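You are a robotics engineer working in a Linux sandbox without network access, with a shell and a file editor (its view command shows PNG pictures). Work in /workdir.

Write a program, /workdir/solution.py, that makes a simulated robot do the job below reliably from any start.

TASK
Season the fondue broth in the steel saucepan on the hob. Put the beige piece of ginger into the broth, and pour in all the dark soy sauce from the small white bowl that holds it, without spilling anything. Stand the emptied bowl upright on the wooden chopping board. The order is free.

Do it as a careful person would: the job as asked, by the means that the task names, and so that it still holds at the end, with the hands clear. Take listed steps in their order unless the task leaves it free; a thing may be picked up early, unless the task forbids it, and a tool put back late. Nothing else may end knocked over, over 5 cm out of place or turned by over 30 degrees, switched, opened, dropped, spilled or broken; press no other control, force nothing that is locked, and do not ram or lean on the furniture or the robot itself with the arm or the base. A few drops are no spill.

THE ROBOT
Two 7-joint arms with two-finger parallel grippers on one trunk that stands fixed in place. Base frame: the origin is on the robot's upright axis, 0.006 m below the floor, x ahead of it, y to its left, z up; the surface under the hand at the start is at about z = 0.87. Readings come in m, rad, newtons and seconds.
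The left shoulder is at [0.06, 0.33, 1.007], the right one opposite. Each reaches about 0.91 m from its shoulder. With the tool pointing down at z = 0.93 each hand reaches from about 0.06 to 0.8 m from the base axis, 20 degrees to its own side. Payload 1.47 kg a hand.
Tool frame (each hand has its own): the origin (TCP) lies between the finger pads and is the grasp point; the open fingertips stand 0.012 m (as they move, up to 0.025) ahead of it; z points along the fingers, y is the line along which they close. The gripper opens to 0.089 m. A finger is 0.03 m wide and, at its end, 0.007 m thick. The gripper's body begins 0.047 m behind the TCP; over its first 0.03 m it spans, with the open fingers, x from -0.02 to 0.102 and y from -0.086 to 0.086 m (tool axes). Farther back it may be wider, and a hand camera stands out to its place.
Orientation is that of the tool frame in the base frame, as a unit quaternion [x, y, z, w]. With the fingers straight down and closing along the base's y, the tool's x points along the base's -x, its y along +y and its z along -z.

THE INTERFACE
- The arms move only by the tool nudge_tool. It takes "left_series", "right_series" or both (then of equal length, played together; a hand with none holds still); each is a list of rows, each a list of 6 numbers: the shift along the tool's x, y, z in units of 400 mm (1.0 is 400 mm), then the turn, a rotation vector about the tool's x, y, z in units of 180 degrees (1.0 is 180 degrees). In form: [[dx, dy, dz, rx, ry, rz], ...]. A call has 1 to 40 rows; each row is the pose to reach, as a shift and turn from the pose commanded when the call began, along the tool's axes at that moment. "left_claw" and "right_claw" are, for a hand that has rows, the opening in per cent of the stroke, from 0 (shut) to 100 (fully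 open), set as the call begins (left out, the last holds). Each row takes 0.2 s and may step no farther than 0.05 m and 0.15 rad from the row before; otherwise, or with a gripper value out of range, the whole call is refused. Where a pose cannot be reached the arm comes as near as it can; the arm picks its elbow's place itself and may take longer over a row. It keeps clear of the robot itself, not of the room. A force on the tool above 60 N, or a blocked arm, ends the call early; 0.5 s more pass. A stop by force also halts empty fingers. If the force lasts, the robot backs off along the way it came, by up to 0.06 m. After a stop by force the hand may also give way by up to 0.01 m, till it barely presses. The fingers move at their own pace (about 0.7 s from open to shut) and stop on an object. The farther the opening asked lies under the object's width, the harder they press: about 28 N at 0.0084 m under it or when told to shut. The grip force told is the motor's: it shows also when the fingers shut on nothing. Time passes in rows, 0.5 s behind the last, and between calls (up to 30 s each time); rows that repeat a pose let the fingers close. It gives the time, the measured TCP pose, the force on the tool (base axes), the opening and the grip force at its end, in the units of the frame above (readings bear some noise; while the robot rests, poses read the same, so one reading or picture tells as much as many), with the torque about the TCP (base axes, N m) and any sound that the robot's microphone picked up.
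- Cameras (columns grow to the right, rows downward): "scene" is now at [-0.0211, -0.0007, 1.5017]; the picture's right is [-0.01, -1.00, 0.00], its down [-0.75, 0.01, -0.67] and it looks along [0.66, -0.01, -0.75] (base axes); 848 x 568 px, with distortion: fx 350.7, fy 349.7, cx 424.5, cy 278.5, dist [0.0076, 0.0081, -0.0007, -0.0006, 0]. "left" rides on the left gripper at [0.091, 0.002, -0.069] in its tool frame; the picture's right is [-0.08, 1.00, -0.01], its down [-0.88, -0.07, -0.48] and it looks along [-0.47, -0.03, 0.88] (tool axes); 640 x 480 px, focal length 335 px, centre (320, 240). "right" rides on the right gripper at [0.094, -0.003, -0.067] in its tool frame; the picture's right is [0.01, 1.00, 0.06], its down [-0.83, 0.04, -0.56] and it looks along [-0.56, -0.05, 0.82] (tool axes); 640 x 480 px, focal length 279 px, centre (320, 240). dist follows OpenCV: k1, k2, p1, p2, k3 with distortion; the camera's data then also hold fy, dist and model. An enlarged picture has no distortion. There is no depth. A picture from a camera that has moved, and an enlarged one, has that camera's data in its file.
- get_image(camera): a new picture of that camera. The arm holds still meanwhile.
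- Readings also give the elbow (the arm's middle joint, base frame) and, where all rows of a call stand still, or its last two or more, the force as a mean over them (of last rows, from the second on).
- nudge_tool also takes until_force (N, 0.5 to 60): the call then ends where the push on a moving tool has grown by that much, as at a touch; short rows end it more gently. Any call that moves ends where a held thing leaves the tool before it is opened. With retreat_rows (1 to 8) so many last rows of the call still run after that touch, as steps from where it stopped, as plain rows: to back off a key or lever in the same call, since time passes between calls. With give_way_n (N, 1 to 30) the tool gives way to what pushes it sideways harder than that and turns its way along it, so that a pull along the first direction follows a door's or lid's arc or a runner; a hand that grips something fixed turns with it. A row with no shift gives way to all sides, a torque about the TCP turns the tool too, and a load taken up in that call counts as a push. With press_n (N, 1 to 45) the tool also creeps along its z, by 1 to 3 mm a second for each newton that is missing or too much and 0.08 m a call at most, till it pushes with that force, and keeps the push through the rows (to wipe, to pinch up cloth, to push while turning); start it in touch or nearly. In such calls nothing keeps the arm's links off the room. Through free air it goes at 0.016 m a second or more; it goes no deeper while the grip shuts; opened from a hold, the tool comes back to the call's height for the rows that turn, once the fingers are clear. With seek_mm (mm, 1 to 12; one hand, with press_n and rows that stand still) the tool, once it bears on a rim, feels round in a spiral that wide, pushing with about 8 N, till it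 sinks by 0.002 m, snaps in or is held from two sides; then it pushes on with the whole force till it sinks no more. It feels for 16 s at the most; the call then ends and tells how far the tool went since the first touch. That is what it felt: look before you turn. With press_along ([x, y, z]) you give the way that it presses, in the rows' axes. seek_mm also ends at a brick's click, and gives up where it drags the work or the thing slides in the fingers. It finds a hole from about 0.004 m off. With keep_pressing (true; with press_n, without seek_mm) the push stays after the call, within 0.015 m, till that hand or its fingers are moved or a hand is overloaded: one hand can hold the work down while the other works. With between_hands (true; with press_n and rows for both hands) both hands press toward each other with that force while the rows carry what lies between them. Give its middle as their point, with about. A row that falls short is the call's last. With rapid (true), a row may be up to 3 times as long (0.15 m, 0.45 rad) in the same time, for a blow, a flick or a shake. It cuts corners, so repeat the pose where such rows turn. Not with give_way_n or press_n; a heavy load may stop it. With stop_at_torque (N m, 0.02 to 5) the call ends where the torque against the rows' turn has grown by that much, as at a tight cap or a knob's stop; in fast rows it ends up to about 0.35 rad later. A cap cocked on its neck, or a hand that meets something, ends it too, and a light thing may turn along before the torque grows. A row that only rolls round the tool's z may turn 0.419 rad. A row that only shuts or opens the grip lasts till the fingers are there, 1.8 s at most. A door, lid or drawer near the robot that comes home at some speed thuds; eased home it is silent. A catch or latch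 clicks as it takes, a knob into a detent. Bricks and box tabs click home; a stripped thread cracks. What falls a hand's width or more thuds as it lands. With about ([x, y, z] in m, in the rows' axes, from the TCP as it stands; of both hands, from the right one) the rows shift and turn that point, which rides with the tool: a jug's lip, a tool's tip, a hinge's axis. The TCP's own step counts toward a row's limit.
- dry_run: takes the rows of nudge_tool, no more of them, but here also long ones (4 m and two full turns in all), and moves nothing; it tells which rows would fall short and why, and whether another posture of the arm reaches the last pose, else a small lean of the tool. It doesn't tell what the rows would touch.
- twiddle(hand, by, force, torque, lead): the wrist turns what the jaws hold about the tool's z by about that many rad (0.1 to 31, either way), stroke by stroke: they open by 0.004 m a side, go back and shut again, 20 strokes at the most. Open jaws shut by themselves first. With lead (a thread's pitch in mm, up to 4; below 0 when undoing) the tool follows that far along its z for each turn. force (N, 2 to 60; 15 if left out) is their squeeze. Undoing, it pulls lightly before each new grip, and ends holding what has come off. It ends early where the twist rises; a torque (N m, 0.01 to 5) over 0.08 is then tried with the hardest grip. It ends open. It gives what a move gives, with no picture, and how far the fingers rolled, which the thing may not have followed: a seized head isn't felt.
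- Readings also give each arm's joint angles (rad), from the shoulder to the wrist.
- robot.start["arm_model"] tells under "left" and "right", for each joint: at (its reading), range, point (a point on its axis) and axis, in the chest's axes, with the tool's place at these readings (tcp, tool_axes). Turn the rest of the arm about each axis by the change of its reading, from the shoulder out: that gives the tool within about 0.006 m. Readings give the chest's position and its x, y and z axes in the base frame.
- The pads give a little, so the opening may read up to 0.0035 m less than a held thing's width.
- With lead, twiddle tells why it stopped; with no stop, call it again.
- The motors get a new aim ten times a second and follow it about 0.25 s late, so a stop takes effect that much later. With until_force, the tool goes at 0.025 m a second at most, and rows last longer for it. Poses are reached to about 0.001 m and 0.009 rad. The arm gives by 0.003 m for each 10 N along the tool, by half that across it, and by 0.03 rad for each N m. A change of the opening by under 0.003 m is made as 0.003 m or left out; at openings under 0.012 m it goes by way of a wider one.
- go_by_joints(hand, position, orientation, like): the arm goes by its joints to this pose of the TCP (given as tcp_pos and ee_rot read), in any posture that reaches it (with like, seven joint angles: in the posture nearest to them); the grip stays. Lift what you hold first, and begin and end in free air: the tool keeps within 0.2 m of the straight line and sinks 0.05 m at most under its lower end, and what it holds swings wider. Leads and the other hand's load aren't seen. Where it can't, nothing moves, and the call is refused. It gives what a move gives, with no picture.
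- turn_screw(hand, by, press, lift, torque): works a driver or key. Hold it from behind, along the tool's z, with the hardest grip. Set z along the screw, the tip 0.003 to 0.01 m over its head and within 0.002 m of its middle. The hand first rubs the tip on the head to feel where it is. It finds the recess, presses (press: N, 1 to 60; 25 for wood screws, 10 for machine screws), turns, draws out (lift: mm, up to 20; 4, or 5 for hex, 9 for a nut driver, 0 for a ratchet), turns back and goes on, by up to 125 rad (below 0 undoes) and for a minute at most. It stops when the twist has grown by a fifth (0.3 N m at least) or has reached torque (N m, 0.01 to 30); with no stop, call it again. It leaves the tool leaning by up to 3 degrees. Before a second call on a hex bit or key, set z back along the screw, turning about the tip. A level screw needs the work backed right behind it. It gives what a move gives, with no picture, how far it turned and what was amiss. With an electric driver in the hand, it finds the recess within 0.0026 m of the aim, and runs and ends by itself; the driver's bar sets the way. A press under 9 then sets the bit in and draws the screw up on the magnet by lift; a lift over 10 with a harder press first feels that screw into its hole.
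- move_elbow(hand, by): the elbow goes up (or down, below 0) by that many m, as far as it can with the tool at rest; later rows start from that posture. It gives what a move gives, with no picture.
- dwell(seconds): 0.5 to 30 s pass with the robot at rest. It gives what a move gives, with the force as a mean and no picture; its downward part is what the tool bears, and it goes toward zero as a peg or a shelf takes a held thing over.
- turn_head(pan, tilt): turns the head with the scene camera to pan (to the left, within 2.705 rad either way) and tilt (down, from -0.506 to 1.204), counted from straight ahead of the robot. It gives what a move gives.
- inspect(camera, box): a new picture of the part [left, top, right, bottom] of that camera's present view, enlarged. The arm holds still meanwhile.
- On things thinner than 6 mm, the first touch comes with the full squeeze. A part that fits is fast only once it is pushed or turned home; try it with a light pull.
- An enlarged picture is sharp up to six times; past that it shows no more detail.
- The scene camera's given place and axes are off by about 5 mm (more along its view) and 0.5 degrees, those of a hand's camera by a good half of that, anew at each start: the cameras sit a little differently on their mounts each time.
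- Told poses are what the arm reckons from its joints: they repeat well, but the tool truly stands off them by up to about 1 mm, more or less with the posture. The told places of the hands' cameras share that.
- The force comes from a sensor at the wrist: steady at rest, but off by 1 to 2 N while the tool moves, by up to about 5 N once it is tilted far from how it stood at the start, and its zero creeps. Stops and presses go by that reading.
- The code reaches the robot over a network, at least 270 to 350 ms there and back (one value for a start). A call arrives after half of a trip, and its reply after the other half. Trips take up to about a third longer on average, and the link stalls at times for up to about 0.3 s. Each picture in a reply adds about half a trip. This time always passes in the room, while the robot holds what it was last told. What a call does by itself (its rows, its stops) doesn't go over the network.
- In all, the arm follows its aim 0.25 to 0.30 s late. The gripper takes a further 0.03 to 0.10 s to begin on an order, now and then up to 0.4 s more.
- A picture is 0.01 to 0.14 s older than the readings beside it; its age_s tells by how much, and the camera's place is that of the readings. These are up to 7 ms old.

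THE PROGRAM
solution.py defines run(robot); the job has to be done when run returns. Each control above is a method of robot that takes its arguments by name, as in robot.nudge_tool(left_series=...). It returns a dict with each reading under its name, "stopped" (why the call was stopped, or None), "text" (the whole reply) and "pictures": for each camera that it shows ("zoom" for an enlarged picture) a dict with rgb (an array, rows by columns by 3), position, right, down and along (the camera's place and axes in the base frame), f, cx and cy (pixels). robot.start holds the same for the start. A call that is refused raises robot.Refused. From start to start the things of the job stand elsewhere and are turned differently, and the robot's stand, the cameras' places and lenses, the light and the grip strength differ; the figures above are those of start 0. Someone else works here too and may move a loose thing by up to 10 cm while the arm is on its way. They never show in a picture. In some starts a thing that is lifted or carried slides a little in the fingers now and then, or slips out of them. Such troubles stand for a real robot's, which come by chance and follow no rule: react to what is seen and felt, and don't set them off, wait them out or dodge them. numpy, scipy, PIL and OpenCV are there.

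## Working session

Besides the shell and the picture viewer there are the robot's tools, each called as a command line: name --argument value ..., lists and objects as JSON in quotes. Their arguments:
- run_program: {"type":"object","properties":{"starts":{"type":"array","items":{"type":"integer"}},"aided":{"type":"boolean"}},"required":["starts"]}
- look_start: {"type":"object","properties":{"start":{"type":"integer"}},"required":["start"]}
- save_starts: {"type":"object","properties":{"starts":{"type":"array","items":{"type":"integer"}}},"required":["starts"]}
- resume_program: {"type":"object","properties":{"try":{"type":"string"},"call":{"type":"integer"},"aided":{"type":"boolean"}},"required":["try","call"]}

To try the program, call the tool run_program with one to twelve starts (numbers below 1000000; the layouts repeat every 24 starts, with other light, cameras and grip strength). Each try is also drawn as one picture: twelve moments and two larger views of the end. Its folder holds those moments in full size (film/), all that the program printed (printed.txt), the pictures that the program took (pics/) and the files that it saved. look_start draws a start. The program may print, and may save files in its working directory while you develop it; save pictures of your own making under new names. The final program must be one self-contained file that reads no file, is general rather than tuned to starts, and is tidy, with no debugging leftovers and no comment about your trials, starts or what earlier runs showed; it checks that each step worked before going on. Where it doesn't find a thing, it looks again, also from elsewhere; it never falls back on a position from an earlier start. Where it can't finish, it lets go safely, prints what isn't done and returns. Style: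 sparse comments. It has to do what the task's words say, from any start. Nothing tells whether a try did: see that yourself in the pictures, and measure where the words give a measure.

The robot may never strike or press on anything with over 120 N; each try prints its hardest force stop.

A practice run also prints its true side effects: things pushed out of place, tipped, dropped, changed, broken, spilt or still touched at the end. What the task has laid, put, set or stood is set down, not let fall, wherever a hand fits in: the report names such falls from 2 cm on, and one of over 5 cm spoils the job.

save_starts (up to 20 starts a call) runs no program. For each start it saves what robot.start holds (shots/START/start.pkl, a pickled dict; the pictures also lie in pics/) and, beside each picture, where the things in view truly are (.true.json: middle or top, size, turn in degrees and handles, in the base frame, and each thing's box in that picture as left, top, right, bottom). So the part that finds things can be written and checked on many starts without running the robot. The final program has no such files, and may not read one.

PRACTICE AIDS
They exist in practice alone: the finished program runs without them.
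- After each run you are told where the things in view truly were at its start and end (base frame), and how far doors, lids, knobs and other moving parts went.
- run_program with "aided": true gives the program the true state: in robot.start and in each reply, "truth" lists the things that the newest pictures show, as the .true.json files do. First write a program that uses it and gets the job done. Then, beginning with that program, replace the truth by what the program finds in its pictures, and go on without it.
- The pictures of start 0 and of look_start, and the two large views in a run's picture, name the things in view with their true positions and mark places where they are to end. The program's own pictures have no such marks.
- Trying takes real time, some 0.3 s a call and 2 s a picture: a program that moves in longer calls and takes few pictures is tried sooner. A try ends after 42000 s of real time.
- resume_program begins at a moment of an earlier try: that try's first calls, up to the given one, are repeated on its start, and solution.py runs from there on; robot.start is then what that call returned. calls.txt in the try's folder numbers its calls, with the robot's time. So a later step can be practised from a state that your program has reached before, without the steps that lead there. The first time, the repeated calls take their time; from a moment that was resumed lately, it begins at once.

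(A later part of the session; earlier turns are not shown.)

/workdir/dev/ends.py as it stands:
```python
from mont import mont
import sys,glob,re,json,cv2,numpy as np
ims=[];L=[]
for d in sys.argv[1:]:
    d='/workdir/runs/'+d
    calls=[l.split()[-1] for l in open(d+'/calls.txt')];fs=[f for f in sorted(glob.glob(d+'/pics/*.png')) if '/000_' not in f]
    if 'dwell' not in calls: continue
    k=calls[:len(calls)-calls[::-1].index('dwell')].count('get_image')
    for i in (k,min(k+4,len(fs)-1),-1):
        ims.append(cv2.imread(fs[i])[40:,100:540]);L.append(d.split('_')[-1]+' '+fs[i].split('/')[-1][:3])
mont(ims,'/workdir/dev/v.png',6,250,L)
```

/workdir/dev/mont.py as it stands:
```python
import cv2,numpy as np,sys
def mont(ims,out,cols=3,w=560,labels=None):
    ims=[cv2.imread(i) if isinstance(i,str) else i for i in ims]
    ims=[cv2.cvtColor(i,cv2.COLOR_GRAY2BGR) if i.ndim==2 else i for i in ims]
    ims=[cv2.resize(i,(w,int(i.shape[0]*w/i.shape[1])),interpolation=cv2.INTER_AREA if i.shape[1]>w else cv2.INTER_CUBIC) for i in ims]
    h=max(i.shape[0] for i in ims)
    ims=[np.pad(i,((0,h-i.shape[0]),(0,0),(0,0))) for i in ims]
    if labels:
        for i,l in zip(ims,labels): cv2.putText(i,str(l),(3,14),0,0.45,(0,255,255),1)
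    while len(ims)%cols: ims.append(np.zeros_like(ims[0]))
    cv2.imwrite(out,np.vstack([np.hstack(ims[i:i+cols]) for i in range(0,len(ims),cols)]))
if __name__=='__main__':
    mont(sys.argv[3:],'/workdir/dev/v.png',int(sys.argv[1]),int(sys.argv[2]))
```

View /workdir/dev/v.png

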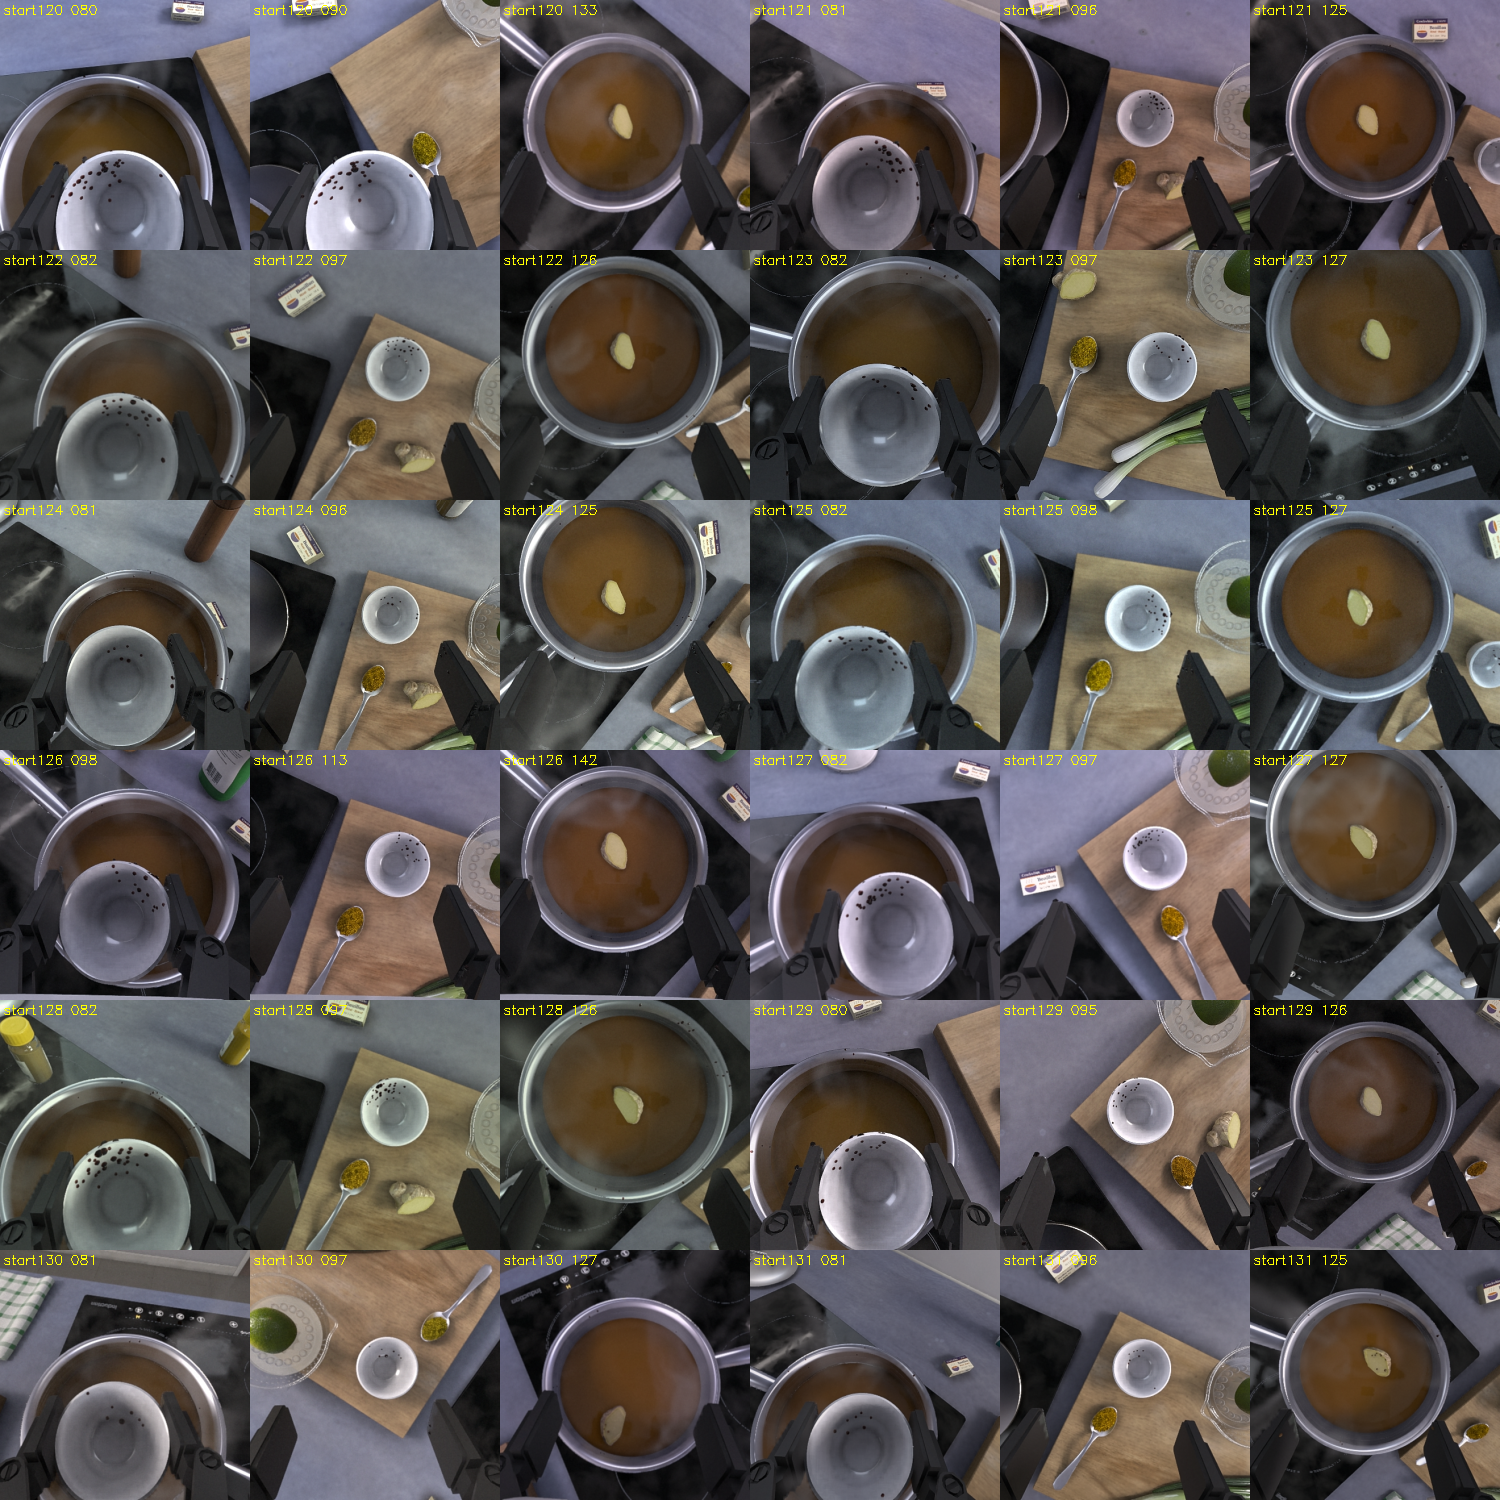

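View /workdir/runs/019_start120/film.png

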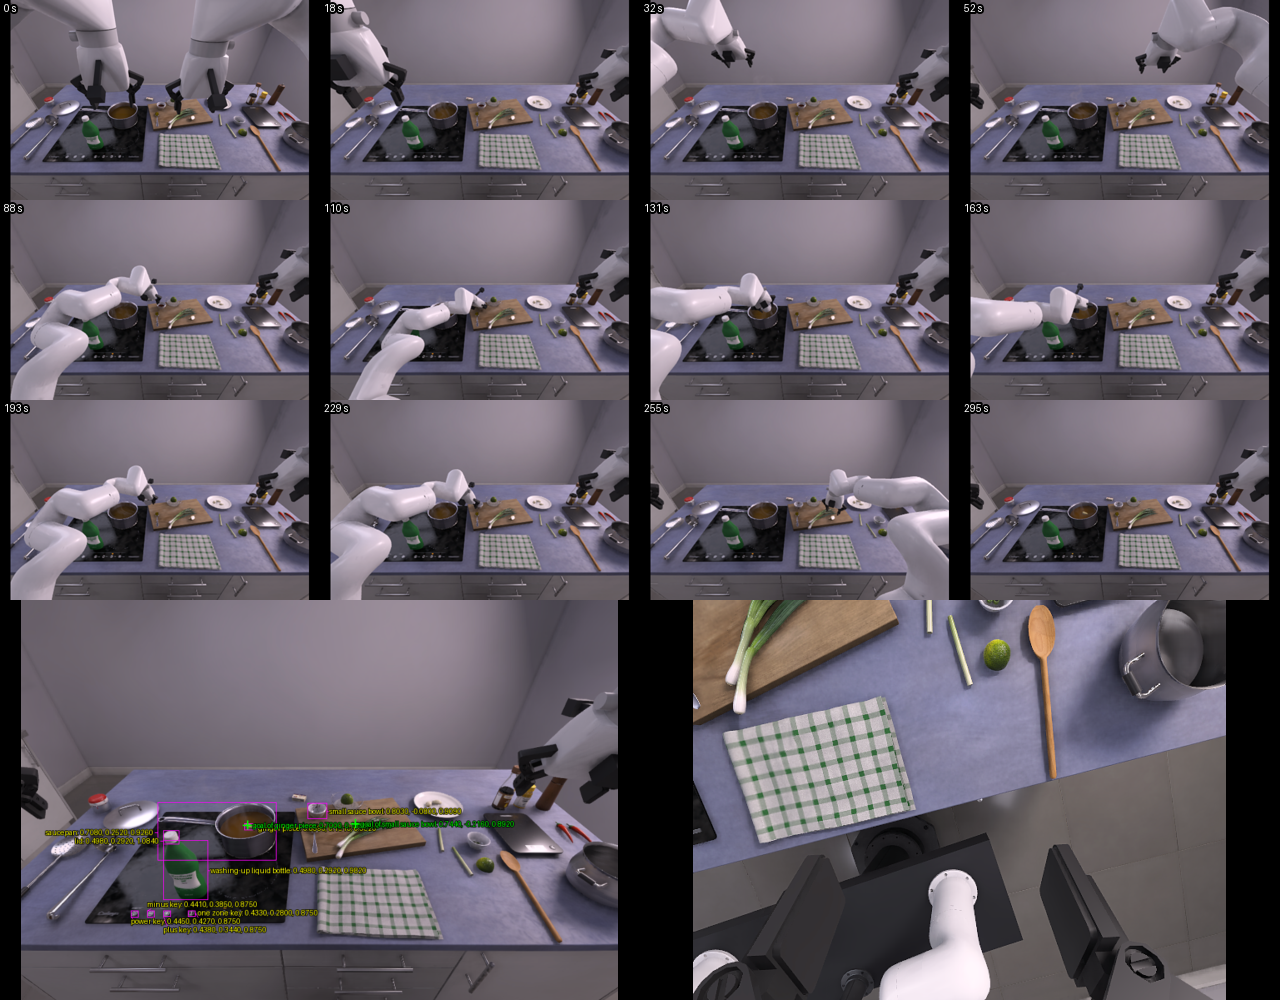

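run_program --starts '[132,133,134,135,136,137,138,139,140,141,142,143]'

```text
start 132: the program ran to its end; ended at 248 s after 100 calls; force stops 0; side effects: none; picture: runs/020_start132/film.png
truly, at the start (base frame, m): ginger piece middle [0.614, -0.194, 0.893], turned -77.0 degrees; saucepan middle [0.633, 0.161, 0.915], turned 97.0 degrees; small sauce bowl middle [0.684, -0.11, 0.898], turned 76.0 degrees; chopping board top [0.642, -0.278, 0.881], turned -77.0 degrees; three zone key middle [0.299, 0.121, 0.864], slid to -0.0 (shut 0.0, open 0.001); two zone key middle [0.3, 0.162, 0.864], slid to -0.0 (shut 0.0, open 0.001); four zone key middle [0.298, 0.079, 0.864], slid to -0.0 (shut 0.0, open 0.001); one zone key middle [0.3, 0.204, 0.864], slid to -0.0 (shut 0.0, open 0.001); plus key middle [0.301, 0.268, 0.864], slid to -0.0 (shut 0.0, open 0.001); minus key middle [0.302, 0.31, 0.864], slid to -0.0 (shut 0.0, open 0.001); tea towel middle [0.336, -0.278, 0.862], its own corners [[0.223, -0.427, 0.86], [0.227, -0.426, 0.862], [0.227, -0.419, 0.863], [0.227, -0.415, 0.865]], 26% lying open; spring onion middle [0.513, -0.234, 0.888], turned -77.0 degrees; power key middle [0.303, 0.351, 0.864], slid to -0.0 (shut 0.0, open 0.001); spring onion middle [0.554, -0.243, 0.889], turned -77.0 degrees
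truly, at the end (base frame, m): ginger piece middle [0.648, 0.071, 0.921], turned 3.0 degrees; saucepan middle [0.633, 0.161, 0.915], turned 97.0 degrees; small sauce bowl middle [0.682, -0.118, 0.898], turned 74.0 degrees; chopping board top [0.642, -0.278, 0.881], turned -77.0 degrees; power key middle [0.303, 0.351, 0.864], slid to -0.0 (shut 0.0, open 0.001); minus key middle [0.302, 0.31, 0.864], slid to -0.0 (shut 0.0, open 0.001); ladle middle [0.428, 0.549, 0.903], turned 1.0 degrees; tea towel middle [0.336, -0.278, 0.862], its own corners [[0.223, -0.427, 0.86], [0.227, -0.426, 0.862], [0.227, -0.419, 0.863], [0.227, -0.415, 0.865]], 26% lying open; plus key middle [0.301, 0.268, 0.864], slid to -0.0 (shut 0.0, open 0.001)
truly, parts that move: three zone key slides from 0 (shut) to 1 (open) mm: -0 at the start, -0 to -0 on the way, -0 at the end; two zone key slides from 0 (shut) to 1 (open) mm: -0 at the start, -0 to -0 on the way, -0 at the end; four zone key slides from 0 (shut) to 1 (open) mm: -0 at the start, -0 to -0 on the way, -0 at the end; one zone key slides from 0 (shut) to 1 (open) mm: -0 at the start, -0 to -0 on the way, -0 at the end; plus key slides from 0 (shut) to 1 (open) mm: -0 at the start, -0 to -0 on the way, -0 at the end; minus key slides from 0 (shut) to 1 (open) mm: -0 at the start, -0 to -0 on the way, -0 at the end; power key slides from 0 (shut) to 1 (open) mm: -0 at the start, -0 to -0 on the way, -0 at the end; spring onion leaf turns from -70 (shut) to 70 (open) degrees: 0 at the start, 0 to 0 on the way, 0 at the end
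Done: pour in the soy sauce
Done: stand the bowl on the board
Done: put the ginger into the broth

start 133: the program ran to its end; ended at 264 s after 101 calls; force stops 0; side effects: none; picture: runs/020_start133/film.png
truly, at the start (base frame, m): ginger piece middle [0.63, 0.136, 0.868], turned 82.0 degrees; saucepan middle [0.797, -0.224, 0.892], turned -36.0 degrees; small sauce bowl middle [0.514, 0.08, 0.875], turned -153.0 degrees; chopping board top [0.633, 0.223, 0.858], turned 82.0 degrees; lime half middle [0.529, 0.234, 0.899], turned 82.0 degrees; glass citrus juicer middle [0.536, 0.238, 0.882], turned -57.0 degrees; stock box lid middle [0.507, -0.061, 0.851], turned to -0.0 degrees (shut 0.0, open 150.0); stock cube box middle [0.505, -0.061, 0.844], turned 113.0 degrees
truly, at the end (base frame, m): ginger piece middle [0.71, -0.163, 0.898], turned 125.0 degrees; saucepan middle [0.797, -0.224, 0.892], turned -36.0 degrees; small sauce bowl middle [0.543, 0.095, 0.875], turned -162.0 degrees; chopping board top [0.633, 0.223, 0.858], turned 82.0 degrees; fragrant rice box middle [0.513, -0.301, 0.917], turned -3.0 degrees
truly, parts that move: stock box lid turns from 0 (shut) to 150 (open) degrees: -0 at the start, -0 to -0 on the way, -0 at the end; spring onion leaf turns from -70 (shut) to 70 (open) degrees: -0 at the start, -0 to -0 on the way, -0 at the end; spring onion leaf turns from -70 (shut) to 70 (open) degrees: 0 at the start, 0 to 0 on the way, 0 at the end; spring onion leaf turns from -70 (shut) to 70 (open) degrees: -0 at the start, -0 to -0 on the way, -0 at the end; spring onion leaf turns from -70 (shut) to 70 (open) degrees: -0 at the start, -0 to -0 on the way, -0 at the end; spring onion leaf turns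 from -70 (shut) to 70 (open) degrees: 0 at the start, 0 to 0 on the way, 0 at the end; spring onion leaf turns from -70 (shut) to 70 (open) degrees: 0 at the start, 0 to 0 on the way, 0 at the end; three zone key slides from 0 (shut) to 1 (open) mm: -0 at the start, -0 to -0 on the way, -0 at the end
Done: pour in the soy sauce
Done: stand the bowl on the board
Done: put the ginger into the broth

start 134: the program ran to its end; ended at 255 s after 100 calls; force stops 0; side effects: none; picture: runs/020_start134/film.png
truly, at the start (base frame, m): ginger piece middle [0.639, -0.238, 0.915], turned -91.0 degrees; saucepan middle [0.563, 0.071, 0.938], turned 156.0 degrees; small sauce bowl middle [0.731, -0.17, 0.921], turned 28.0 degrees; chopping board top [0.646, -0.328, 0.903], turned -91.0 degrees; four zone key middle [0.284, 0.042, 0.886], slid to -0.0 (shut 0.0, open 0.001); three zone key middle [0.284, 0.087, 0.886], slid to -0.0 (shut 0.0, open 0.001); two zone key middle [0.284, 0.132, 0.886], slid to -0.0 (shut 0.0, open 0.001); tea towel middle [0.343, -0.308, 0.884], its own corners [[0.231, -0.46, 0.882], [0.236, -0.459, 0.884], [0.235, -0.452, 0.885], [0.235, -0.448, 0.887]], 26% lying open; one zone key middle [0.284, 0.178, 0.886], slid to -0.0 (shut 0.0, open 0.001); spring onion middle [0.53, -0.253, 0.911], turned -91.0 degrees; plus key middle [0.284, 0.247, 0.886], slid to -0.0 (shut 0.0, open 0.001); spring onion middle [0.569, -0.272, 0.911], turned -91.0 degrees; minus key middle [0.284, 0.292, 0.886], slid to -0.0 (shut 0.0, open 0.001); teaspoon middle [0.595, -0.163, 0.91], turned -10.0 degrees; funnel middle [0.535, 0.285, 0.946], turned 101.0 degrees; power key middle [0.284, 0.337, 0.886], slid to -0.0 (shut 0.0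, open 0.001)
truly, at the end (base frame, m): ginger piece middle [0.656, 0.039, 0.944], turned -3.0 degrees; saucepan middle [0.563, 0.071, 0.938], turned 156.0 degrees; small sauce bowl middle [0.727, -0.176, 0.921], turned 28.0 degrees; chopping board top [0.646, -0.328, 0.903], turned -91.0 degrees; power key middle [0.284, 0.337, 0.886], slid to -0.0 (shut 0.0, open 0.001); tea towel middle [0.343, -0.308, 0.884], its own corners [[0.231, -0.46, 0.882], [0.236, -0.459, 0.884], [0.235, -0.452, 0.885], [0.235, -0.448, 0.887]], 26% lying open; ladle middle [0.424, 0.528, 0.923], turned 2.0 degrees; minus key middle [0.284, 0.292, 0.886], slid to -0.0 (shut 0.0, open 0.001); plus key middle [0.284, 0.247, 0.886], slid to -0.0 (shut 0.0, open 0.001); funnel middle [0.535, 0.285, 0.946], turned 101.0 degrees
truly, parts that move: four zone key slides from 0 (shut) to 1 (open) mm: -0 at the start, -0 to -0 on the way, -0 at the end; three zone key slides from 0 (shut) to 1 (open) mm: -0 at the start, -0 to -0 on the way, -0 at the end; two zone key slides from 0 (shut) to 1 (open) mm: -0 at the start, -0 to -0 on the way, -0 at the end; one zone key slides from 0 (shut) to 1 (open) mm: -0 at the start, -0 to -0 on the way, -0 at the end; plus key slides from 0 (shut) to 1 (open) mm: -0 at the start, -0 to -0 on the way, -0 at the end; minus key slides from 0 (shut) to 1 (open) mm: -0 at the start, -0 to -0 on the way, -0 at the end; power key slides from 0 (shut) to 1 (open) mm: -0 at the start, -0 to -0 on the way, -0 at the end; spring onion leaf turns from -70 (shut) to 70 (open) degrees: 0 at the start, 0 to 0 on the way, 0 at the end
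Done: pour in the soy sauce
Done: stand the bowl on the board
Done: put the ginger into the broth

start 135: the program ran to its end; ended at 246 s after 100 calls; force stops 0; side effects: none; picture: runs/020_start135/film.png
truly, at the start (base frame, m): ginger piece middle [0.64, -0.156, 0.89], turned -90.0 degrees; saucepan middle [0.54, 0.176, 0.914], turned 167.0 degrees; small sauce bowl middle [0.74, -0.1, 0.897], turned -8.0 degrees; chopping board top [0.65, -0.245, 0.879], turned -90.0 degrees; four zone key middle [0.3, 0.105, 0.863], slid to -0.0 (shut 0.0, open 0.001); three zone key middle [0.3, 0.148, 0.863], slid to -0.0 (shut 0.0, open 0.001); two zone key middle [0.301, 0.191, 0.863], slid to -0.0 (shut 0.0, open 0.001); one zone key middle [0.301, 0.234, 0.863], slid to -0.0 (shut 0.0, open 0.001); tea towel middle [0.346, -0.248, 0.861], its own corners [[0.234, -0.397, 0.859], [0.238, -0.396, 0.861], [0.238, -0.389, 0.862], [0.238, -0.385, 0.864]], 26% lying open; plus key middle [0.302, 0.3, 0.863], slid to -0.0 (shut 0.0, open 0.001)
truly, at the end (base frame, m): ginger piece middle [0.678, 0.194, 0.919], turned 30.0 degrees; saucepan middle [0.54, 0.176, 0.914], turned 167.0 degrees; small sauce bowl middle [0.717, -0.101, 0.897], turned -3.0 degrees; chopping board top [0.65, -0.245, 0.879], turned -90.0 degrees; power key middle [0.303, 0.386, 0.863], slid to -0.0 (shut 0.0, open 0.001); minus key middle [0.302, 0.343, 0.863], slid to -0.0 (shut 0.0, open 0.001); plus key middle [0.302, 0.3, 0.863], slid to -0.0 (shut 0.0, open 0.001)
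truly, parts that move: four zone key slides from 0 (shut) to 1 (open) mm: -0 at the start, -0 to -0 on the way, -0 at the end; three zone key slides from 0 (shut) to 1 (open) mm: -0 at the start, -0 to -0 on the way, -0 at the end; two zone key slides from 0 (shut) to 1 (open) mm: -0 at the start, -0 to -0 on the way, -0 at the end; one zone key slides from 0 (shut) to 1 (open) mm: -0 at the start, -0 to -0 on the way, -0 at the end; plus key slides from 0 (shut) to 1 (open) mm: -0 at the start, -0 to -0 on the way, -0 at the end; power key slides from 0 (shut) to 1 (open) mm: -0 at the start, -0 to -0 on the way, -0 at the end; minus key slides from 0 (shut) to 1 (open) mm: -0 at the start, -0 to -0 on the way, -0 at the end; spring onion leaf turns from -70 (shut) to 70 (open) degrees: 0 at the start, 0 to 0 on the way, 0 at the end
Done: pour in the soy sauce
Done: stand the bowl on the board
Done: put the ginger into the broth

start 136: the program ran to its end; ended at 258 s after 100 calls; force stops 0; side effects: none; picture: runs/020_start136/film.png
truly, at the start (base frame, m): ginger piece middle [0.645, -0.17, 0.855], turned -95.0 degrees; saucepan middle [0.592, 0.205, 0.878], turned 115.0 degrees; small sauce bowl middle [0.737, -0.104, 0.861], turned -119.0 degrees; chopping board top [0.646, -0.256, 0.844], turned -95.0 degrees; four zone key middle [0.309, 0.109, 0.829], slid to -0.0 (shut 0.0, open 0.001); three zone key middle [0.312, 0.151, 0.829], slid to -0.0 (shut 0.0, open 0.001); two zone key middle [0.314, 0.193, 0.829], slid to -0.0 (shut 0.0, open 0.001); one zone key middle [0.316, 0.236, 0.829], slid to -0.0 (shut 0.0, open 0.001)
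truly, at the end (base frame, m): ginger piece middle [0.629, 0.133, 0.884], turned 21.0 degrees; saucepan middle [0.592, 0.205, 0.878], turned 115.0 degrees; small sauce bowl middle [0.726, -0.151, 0.861], turned -120.0 degrees; chopping board top [0.646, -0.256, 0.844], turned -95.0 degrees
truly, parts that move: four zone key slides from 0 (shut) to 1 (open) mm: -0 at the start, -0 to -0 on the way, -0 at the end; three zone key slides from 0 (shut) to 1 (open) mm: -0 at the start, -0 to -0 on the way, -0 at the end; two zone key slides from 0 (shut) to 1 (open) mm: -0 at the start, -0 to -0 on the way, -0 at the end; one zone key slides from 0 (shut) to 1 (open) mm: -0 at the start, -0 to -0 on the way, -0 at the end; spring onion leaf turns from -70 (shut) to 70 (open) degrees: 0 at the start, 0 to 0 on the way, 0 at the end; spring onion leaf turns from -70 (shut) to 70 (open) degrees: 0 at the start, 0 to 0 on the way, 0 at the end; spring onion leaf turns from -70 (shut) to 70 (open) degrees: 0 at the start, 0 to 0 on the way, 0 at the end; spring onion leaf turns from -70 (shut) to 70 (open) degrees: 0 at the start, 0 to 0 on the way, 0 at the end
Done: pour in the soy sauce
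Done: stand the bowl on the board
Done: put the ginger into the broth

start 137: the program ran to its end; ended at 271 s after 105 calls; force stops 0; side effects: none; picture: runs/020_start137/film.png
truly, at the start (base frame, m): ginger piece middle [0.665, 0.094, 0.887], turned 87.0 degrees; saucepan middle [0.76, -0.217, 0.91], turned -9.0 degrees; small sauce bowl middle [0.552, 0.02, 0.893], turned 141.0 degrees; chopping board top [0.66, 0.183, 0.876], turned 87.0 degrees; stock box lid middle [0.512, -0.142, 0.869], turned to -0.0 degrees (shut 0.0, open 150.0); stock cube box middle [0.512, -0.141, 0.862], turned 43.0 degrees; lime half middle [0.554, 0.185, 0.918], turned 87.0 degrees
truly, at the end (base frame, m): ginger piece middle [0.669, -0.207, 0.916], turned 113.0 degrees; saucepan middle [0.76, -0.217, 0.91], turned -9.0 degrees; small sauce bowl middle [0.602, 0.312, 0.893], turned 179.0 degrees; chopping board top [0.66, 0.183, 0.876], turned 87.0 degrees
truly, parts that move: stock box lid turns from 0 (shut) to 150 (open) degrees: -0 at the start, -0 to -0 on the way, -0 at the end; spring onion leaf turns from -70 (shut) to 70 (open) degrees: -0 at the start, -0 to -0 on the way, -0 at the end; spring onion leaf turns from -70 (shut) to 70 (open) degrees: -0 at the start, -0 to -0 on the way, -0 at the end; spring onion leaf turns from -70 (shut) to 70 (open) degrees: -0 at the start, -0 to -0 on the way, -0 at the end; spring onion leaf turns from -70 (shut) to 70 (open) degrees: -0 at the start, -0 to -0 on the way, -0 at the end; spring onion leaf turns from -70 (shut) to 70 (open) degrees: -0 at the start, -0 to -0 on the way, -0 at the end; spring onion leaf turns from -70 (shut) to 70 (open) degrees: 0 at the start, 0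 to 0 on the way, 0 at the end; spring onion leaf turns from -70 (shut) to 70 (open) degrees: -0 at the start, -0 to -0 on the way, -0 at the end
Done: pour in the soy sauce
Done: stand the bowl on the board
Done: put the ginger into the broth

start 138: the program ran to its end; ended at 246 s after 100 calls; force stops 0; side effects: none; picture: runs/020_start138/film.png
truly, at the start (base frame, m): ginger piece middle [0.682, -0.13, 0.889], turned -84.0 degrees; saucepan middle [0.621, 0.191, 0.912], turned 97.0 degrees; small sauce bowl middle [0.753, -0.102, 0.895], turned -84.0 degrees; chopping board top [0.701, -0.217, 0.878], turned -84.0 degrees; four zone key middle [0.317, 0.101, 0.861], slid to -0.0 (shut 0.0, open 0.001); three zone key middle [0.315, 0.143, 0.861], slid to -0.0 (shut 0.0, open 0.001); two zone key middle [0.312, 0.184, 0.861], slid to -0.0 (shut 0.0, open 0.001); one zone key middle [0.31, 0.226, 0.861], slid to -0.0 (shut 0.0, open 0.001); plus key middle [0.306, 0.289, 0.861], slid to -0.0 (shut 0.0, open 0.001); minus key middle [0.304, 0.331, 0.861], slid to -0.0 (shut 0.0, open 0.001); lid middle [0.431, 0.444, 0.952], turned -113.0 degrees
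truly, at the end (base frame, m): ginger piece middle [0.639, 0.096, 0.918], turned 37.0 degrees; saucepan middle [0.621, 0.191, 0.912], turned 97.0 degrees; small sauce bowl middle [0.761, -0.064, 0.895], turned -21.0 degrees; chopping board top [0.701, -0.217, 0.878], turned -84.0 degrees; lid middle [0.431, 0.444, 0.952], turned -113.0 degrees; curry jar middle [0.431, 0.444, 0.909], turned -113.0 degrees; power key middle [0.301, 0.372, 0.861], slid to -0.0 (shut 0.0, open 0.001); minus key middle [0.304, 0.331, 0.861], slid to -0.0 (shut 0.0, open 0.001); plus key middle [0.306, 0.289, 0.861], slid to -0.0 (shut 0.0, open 0.001); ladle middle [0.411, 0.578, 0.898], turned 5.0 degrees
truly, parts that move: four zone key slides from 0 (shut) to 1 (open) mm: -0 at the start, -0 to -0 on the way, -0 at the end; three zone key slides from 0 (shut) to 1 (open) mm: -0 at the start, -0 to -0 on the way, -0 at the end; two zone key slides from 0 (shut) to 1 (open) mm: -0 at the start, -0 to -0 on the way, -0 at the end; one zone key slides from 0 (shut) to 1 (open) mm: -0 at the start, -0 to -0 on the way, -0 at the end; plus key slides from 0 (shut) to 1 (open) mm: -0 at the start, -0 to -0 on the way, -0 at the end; minus key slides from 0 (shut) to 1 (open) mm: -0 at the start, -0 to -0 on the way, -0 at the end; power key slides from 0 (shut) to 1 (open) mm: -0 at the start, -0 to -0 on the way, -0 at the end; spring onion leaf turns from -70 (shut) to 70 (open) degrees: 0 at the start, 0 to 0 on the way, 0 at the end
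Done: pour in the soy sauce
Done: stand the bowl on the board
Done: put the ginger into the broth

start 139: the program ran to its end; ended at 263 s after 101 calls; force stops 0; side effects: none; picture: runs/020_start139/film.png
truly, at the start (base frame, m): ginger piece middle [0.713, 0.268, 0.878], turned -154.0 degrees; saucepan middle [0.747, -0.286, 0.9], turned -100.0 degrees; small sauce bowl middle [0.589, 0.032, 0.884], turned 100.0 degrees; chopping board top [0.632, 0.147, 0.867], turned 100.0 degrees; lime half middle [0.531, 0.125, 0.907], turned 100.0 degrees; glass citrus juicer middle [0.536, 0.132, 0.89], turned -39.0 degrees; stock box lid middle [0.504, -0.163, 0.861], turned to -0.0 degrees (shut 0.0, open 150.0); stock cube box middle [0.503, -0.163, 0.853], turned 91.0 degrees
truly, at the end (base frame, m): ginger piece middle [0.76, -0.197, 0.906], turned 106.0 degrees; saucepan middle [0.747, -0.286, 0.9], turned -100.0 degrees; small sauce bowl middle [0.649, 0.079, 0.884], turned 32.0 degrees; chopping board top [0.632, 0.147, 0.867], turned 100.0 degrees
truly, parts that move: stock box lid turns from 0 (shut) to 150 (open) degrees: -0 at the start, -0 to -0 on the way, -0 at the end; spring onion leaf turns from -70 (shut) to 70 (open) degrees: -0 at the start, -0 to -0 on the way, -0 at the end; spring onion leaf turns from -70 (shut) to 70 (open) degrees: -0.1 at the start, -0.1 to -0 on the way, -0 at the end; spring onion leaf turns from -70 (shut) to 70 (open) degrees: 0 at the start, 0 to 0 on the way, -0 at the end; spring onion leaf turns from -70 (shut) to 70 (open) degrees: -0 at the start, -0 to -0 on the way, -0 at the end; spring onion leaf turns from -70 (shut) to 70 (open) degrees: 0 at the start, 0 to 0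 on the way, 0 at the end; spring onion leaf turns from -70 (shut) to 70 (open) degrees: 0 at the start, 0 to 0 on the way, 0 at the end; four zone key slides from 0 (shut) to 1 (open) mm: -0 at the start, -0 to -0 on the way, -0 at the end
Done: pour in the soy sauce
Done: stand the bowl on the board
Done: put the ginger into the broth

start 140: the program ran to its end; ended at 245 s after 100 calls; force stops 0; side effects: none; picture: runs/020_start140/film.png
truly, at the start (base frame, m): ginger piece middle [0.642, -0.136, 0.894], turned -82.0 degrees; saucepan middle [0.608, 0.275, 0.918], turned 73.0 degrees; small sauce bowl middle [0.73, -0.046, 0.901], turned -76.0 degrees; chopping board top [0.664, -0.223, 0.883], turned -82.0 degrees; four zone key middle [0.275, 0.122, 0.867], slid to -0.0 (shut 0.0, open 0.001); three zone key middle [0.272, 0.163, 0.867], slid to -0.0 (shut 0.0, open 0.001); two zone key middle [0.27, 0.205, 0.867], slid to -0.0 (shut 0.0, open 0.001); one zone key middle [0.267, 0.247, 0.867], slid to -0.0 (shut 0.0, open 0.001); spring onion middle [0.537, -0.167, 0.891], turned -82.0 degrees; tea towel middle [0.341, -0.233, 0.865], its own corners [[0.24, -0.39, 0.863], [0.245, -0.389, 0.865], [0.243, -0.382, 0.866], [0.243, -0.377, 0.868]], 26% lying open; plus key middle [0.263, 0.31, 0.867], slid to -0.0 (shut 0.0, open 0.001); spring onion middle [0.58, -0.181, 0.891], turned -82.0 degrees; minus key middle [0.26, 0.352, 0.867], slid to -0.0 (shut 0.0, open 0.001); teaspoon middle [0.588, -0.069, 0.89], turned -2.0 degrees; power key middle [0.258, 0.394, 0.867], slid to -0.0 (shut 0.0, open 0.001)
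truly, at the end (base frame, m): ginger piece middle [0.576, 0.182, 0.924], turned 27.0 degrees; saucepan middle [0.608, 0.275, 0.918], turned 73.0 degrees; small sauce bowl middle [0.723, -0.061, 0.901], turned -79.0 degrees; chopping board top [0.664, -0.223, 0.883], turned -82.0 degrees; power key middle [0.258, 0.394, 0.867], slid to -0.0 (shut 0.0, open 0.001); minus key middle [0.26, 0.352, 0.867], slid to -0.0 (shut 0.0, open 0.001); plus key middle [0.263, 0.31, 0.867], slid to -0.0 (shut 0.0, open 0.001); lemongrass stalk middle [0.482, -0.468, 0.866], turned 50.0 degrees; ladle middle [0.367, 0.601, 0.906], turned 6.0 degrees
truly, parts that move: four zone key slides from 0 (shut) to 1 (open) mm: -0 at the start, -0 to -0 on the way, -0 at the end; three zone key slides from 0 (shut) to 1 (open) mm: -0 at the start, -0 to -0 on the way, -0 at the end; two zone key slides from 0 (shut) to 1 (open) mm: -0 at the start, -0 to -0 on the way, -0 at the end; one zone key slides from 0 (shut) to 1 (open) mm: -0 at the start, -0 to -0 on the way, -0 at the end; plus key slides from 0 (shut) to 1 (open) mm: -0 at the start, -0 to -0 on the way, -0 at the end; minus key slides from 0 (shut) to 1 (open) mm: -0 at the start, -0 to -0 on the way, -0 at the end; power key slides from 0 (shut) to 1 (open) mm: -0 at the start, -0 to -0 on the way, -0 at the end; spring onion leaf turns from -70 (shut) to 70 (open) degrees: 0 at the start, 0 to 0 on the way, 0 at the end
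Done: pour in the soy sauce
Done: stand the bowl on the board
Done: put the ginger into the broth

start 141: the program ran to its end; ended at 247 s after 100 calls; force stops 0; side effects: none; picture: runs/020_start141/film.png
truly, at the start (base frame, m): ginger piece middle [0.637, -0.188, 0.858], turned -93.0 degrees; saucepan middle [0.608, 0.147, 0.881], turned 81.0 degrees; small sauce bowl middle [0.744, -0.122, 0.865], turned -58.0 degrees; chopping board top [0.641, -0.274, 0.848], turned -93.0 degrees; four zone key middle [0.313, 0.053, 0.832], slid to -0.0 (shut 0.0, open 0.001); three zone key middle [0.312, 0.093, 0.832], slid to -0.0 (shut 0.0, open 0.001); two zone key middle [0.312, 0.133, 0.832], slid to -0.0 (shut 0.0, open 0.001); one zone key middle [0.311, 0.173, 0.832], slid to -0.0 (shut 0.0, open 0.001); plus key middle [0.311, 0.234, 0.832], slid to -0.0 (shut 0.0, open 0.001); minus key middle [0.311, 0.274, 0.832], slid to -0.0 (shut 0.0, open 0.001); power key middle [0.31, 0.313, 0.832], slid to -0.0 (shut 0.0, open 0.001); teaspoon middle [0.598, -0.116, 0.854], turned -12.0 degrees; spring onion middle [0.533, -0.199, 0.855], turned -93.0 degrees
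truly, at the end (base frame, m): ginger piece middle [0.585, 0.067, 0.887], turned -127.0 degrees; saucepan middle [0.608, 0.147, 0.881], turned 81.0 degrees; small sauce bowl middle [0.722, -0.142, 0.865], turned -60.0 degrees; chopping board top [0.641, -0.274, 0.848], turned -93.0 degrees
truly, parts that move: four zone key slides from 0 (shut) to 1 (open) mm: -0 at the start, -0 to -0 on the way, -0 at the end; three zone key slides from 0 (shut) to 1 (open) mm: -0 at the start, -0 to -0 on the way, -0 at the end; two zone key slides from 0 (shut) to 1 (open) mm: -0 at the start, -0 to -0 on the way, -0 at the end; one zone key slides from 0 (shut) to 1 (open) mm: -0 at the start, -0 to -0 on the way, -0 at the end; plus key slides from 0 (shut) to 1 (open) mm: -0 at the start, -0 to -0 on the way, -0 at the end; minus key slides from 0 (shut) to 1 (open) mm: -0 at the start, -0 to -0 on the way, -0 at the end; power key slides from 0 (shut) to 1 (open) mm: -0 at the start, -0 to -0 on the way, -0 at the end; spring onion leaf turns from -70 (shut) to 70 (open) degrees: -0 at the start, -0 to -0 on the way, -0 at the end
Done: pour in the soy sauce
Done: stand the bowl on the board
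Done: put the ginger into the broth

start 142: the program ran to its end; ended at 263 s after 100 calls; force stops 0; side effects: none; picture: runs/020_start142/film.png
truly, at the start (base frame, m): ginger piece middle [0.655, -0.263, 0.893], turned -97.0 degrees; saucepan middle [0.534, 0.006, 0.916], turned 178.0 degrees; small sauce bowl middle [0.729, -0.252, 0.899], turned -97.0 degrees; chopping board top [0.653, -0.35, 0.882], turned -97.0 degrees; lid middle [0.334, -0.556, 1.067], turned 134.0 degrees; tea towel middle [0.33, -0.329, 0.863], its own corners [[0.204, -0.462, 0.862], [0.209, -0.462, 0.864], [0.209, -0.455, 0.865], [0.209, -0.451, 0.867]], 26% lying open; four zone key middle [0.317, 0.019, 0.866], slid to -0.0 (shut 0.0, open 0.001); three zone key middle [0.323, 0.061, 0.866], slid to -0.0 (shut 0.0, open 0.001); two zone key middle [0.328, 0.104, 0.866], slid to -0.0 (shut 0.0, open 0.001); pepper mill middle [0.551, 0.228, 0.946], turned 42.0 degrees; washing-up liquid bottle middle [0.334, -0.556, 0.966], turned 134.0 degrees; one zone key middle [0.333, 0.147, 0.866], slid to -0.0 (shut 0.0, open 0.001); spring onion middle [0.548, -0.265, 0.89], turned -97.0 degrees
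truly, at the end (base frame, m): ginger piece middle [0.629, 0.005, 0.922], turned 23.0 degrees; saucepan middle [0.534, 0.006, 0.916], turned 178.0 degrees; small sauce bowl middle [0.744, -0.214, 0.899], turned -38.0 degrees; chopping board top [0.653, -0.35, 0.882], turned -97.0 degrees; lid middle [0.334, -0.556, 1.067], turned 134.0 degrees; washing-up liquid bottle middle [0.334, -0.556, 0.966], turned 134.0 degrees; tea towel middle [0.33, -0.329, 0.863], its own corners [[0.204, -0.462, 0.862], [0.209, -0.462, 0.864], [0.209, -0.455, 0.865], [0.209, -0.451, 0.867]], 26% lying open; power key middle [0.352, 0.299, 0.866], slid to -0.0 (shut 0.0, open 0.001); minus key middle [0.346, 0.256, 0.866], slid to -0.0 (shut 0.0, open 0.001); pepper mill middle [0.551, 0.228, 0.946], turned 42.0 degrees
truly, parts that move: four zone key slides from 0 (shut) to 1 (open) mm: -0 at the start, -0 to -0 on the way, -0 at the end; three zone key slides from 0 (shut) to 1 (open) mm: -0 at the start, -0 to -0 on the way, -0 at the end; two zone key slides from 0 (shut) to 1 (open) mm: -0 at the start, -0 to -0 on the way, -0 at the end; one zone key slides from 0 (shut) to 1 (open) mm: -0 at the start, -0 to -0 on the way, -0 at the end; minus key slides from 0 (shut) to 1 (open) mm: -0 at the start, -0 to -0 on the way, -0 at the end; plus key slides from 0 (shut) to 1 (open) mm: -0 at the start, -0 to -0 on the way, -0 at the end; power key slides from 0 (shut) to 1 (open) mm: -0 at the start, -0 to -0 on the way, -0 at the end; spring onion leaf turns from -70 (shut) to 70 (open) degrees: 0 at the start, 0 to 0 on the way, 0 at the end
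Done: pour in the soy sauce
Done: stand the bowl on the board
Done: put the ginger into the broth

start 143: the program ran to its end; ended at 240 s after 100 calls; force stops 0; side effects: none; picture: runs/020_start143/film.png
truly, at the start (base frame, m): ginger piece middle [0.647, -0.225, 0.886], turned -85.0 degrees; saucepan middle [0.538, 0.083, 0.909], turned 178.0 degrees; small sauce bowl middle [0.737, -0.161, 0.892], turned 169.0 degrees; chopping board top [0.663, -0.312, 0.875], turned -85.0 degrees; tea towel middle [0.354, -0.291, 0.857], its own corners [[0.244, -0.438, 0.855], [0.249, -0.438, 0.857], [0.248, -0.431, 0.858], [0.248, -0.427, 0.86]], 26% lying open; spring onion middle [0.544, -0.253, 0.883], turned -85.0 degrees; four zone key middle [0.313, 0.061, 0.859], slid to -0.0 (shut 0.0, open 0.001); three zone key middle [0.313, 0.102, 0.859], slid to -0.0 (shut 0.0, open 0.001); spring onion middle [0.583, -0.267, 0.883], turned -85.0 degrees; two zone key middle [0.313, 0.143, 0.859], slid to -0.0 (shut 0.0, open 0.001); teaspoon middle [0.597, -0.157, 0.882], turned -5.0 degrees; one zone key middle [0.313, 0.184, 0.859], slid to -0.0 (shut 0.0, open 0.001)
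truly, at the end (base frame, m): ginger piece middle [0.631, 0.088, 0.915], turned 12.0 degrees; saucepan middle [0.538, 0.083, 0.909], turned 178.0 degrees; small sauce bowl middle [0.724, -0.163, 0.892], turned 169.0 degrees; chopping board top [0.663, -0.312, 0.875], turned -85.0 degrees; power key middle [0.314, 0.329, 0.859], slid to -0.0 (shut 0.0, open 0.001); ladle middle [0.435, 0.525, 0.899], turned 2.0 degrees; tea towel middle [0.354, -0.291, 0.857], its own corners [[0.244, -0.438, 0.855], [0.249, -0.438, 0.857], [0.248, -0.431, 0.858], [0.248, -0.427, 0.86]], 26% lying open; minus key middle [0.314, 0.288, 0.859], slid to -0.0 (shut 0.0, open 0.001)
truly, parts that move: four zone key slides from 0 (shut) to 1 (open) mm: -0 at the start, -0 to -0 on the way, -0 at the end; three zone key slides from 0 (shut) to 1 (open) mm: -0 at the start, -0 to -0 on the way, -0 at the end; two zone key slides from 0 (shut) to 1 (open) mm: -0 at the start, -0 to -0 on the way, -0 at the end; one zone key slides from 0 (shut) to 1 (open) mm: -0 at the start, -0 to -0 on the way, -0 at the end; plus key slides from 0 (shut) to 1 (open) mm: -0 at the start, -0 to -0 on the way, -0 at the end; minus key slides from 0 (shut) to 1 (open) mm: -0 at the start, -0 to -0 on the way, -0 at the end; power key slides from 0 (shut) to 1 (open) mm: -0 at the start, -0 to -0 on the way, -0 at the end; spring onion leaf turns from -70 (shut) to 70 (open) degrees: 0 at the start, 0 to 0 on the way, 0 at the end
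Done: pour in the soy sauce
Done: stand the bowl on the board
Done: put the ginger into the broth
```

```bash
cd /workdir; md5sum solution.py old/final1.py; cd dev; python ends.py $(cd ../runs; ls -d 020_*); ls -la v.png
```

```text
42a4e527480b02b35ed964687285b59a  solution.py
42a4e527480b02b35ed964687285b59a  old/final1.py
-rw-r--r-- 1 agent agent 3483246 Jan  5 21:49 v.png
```

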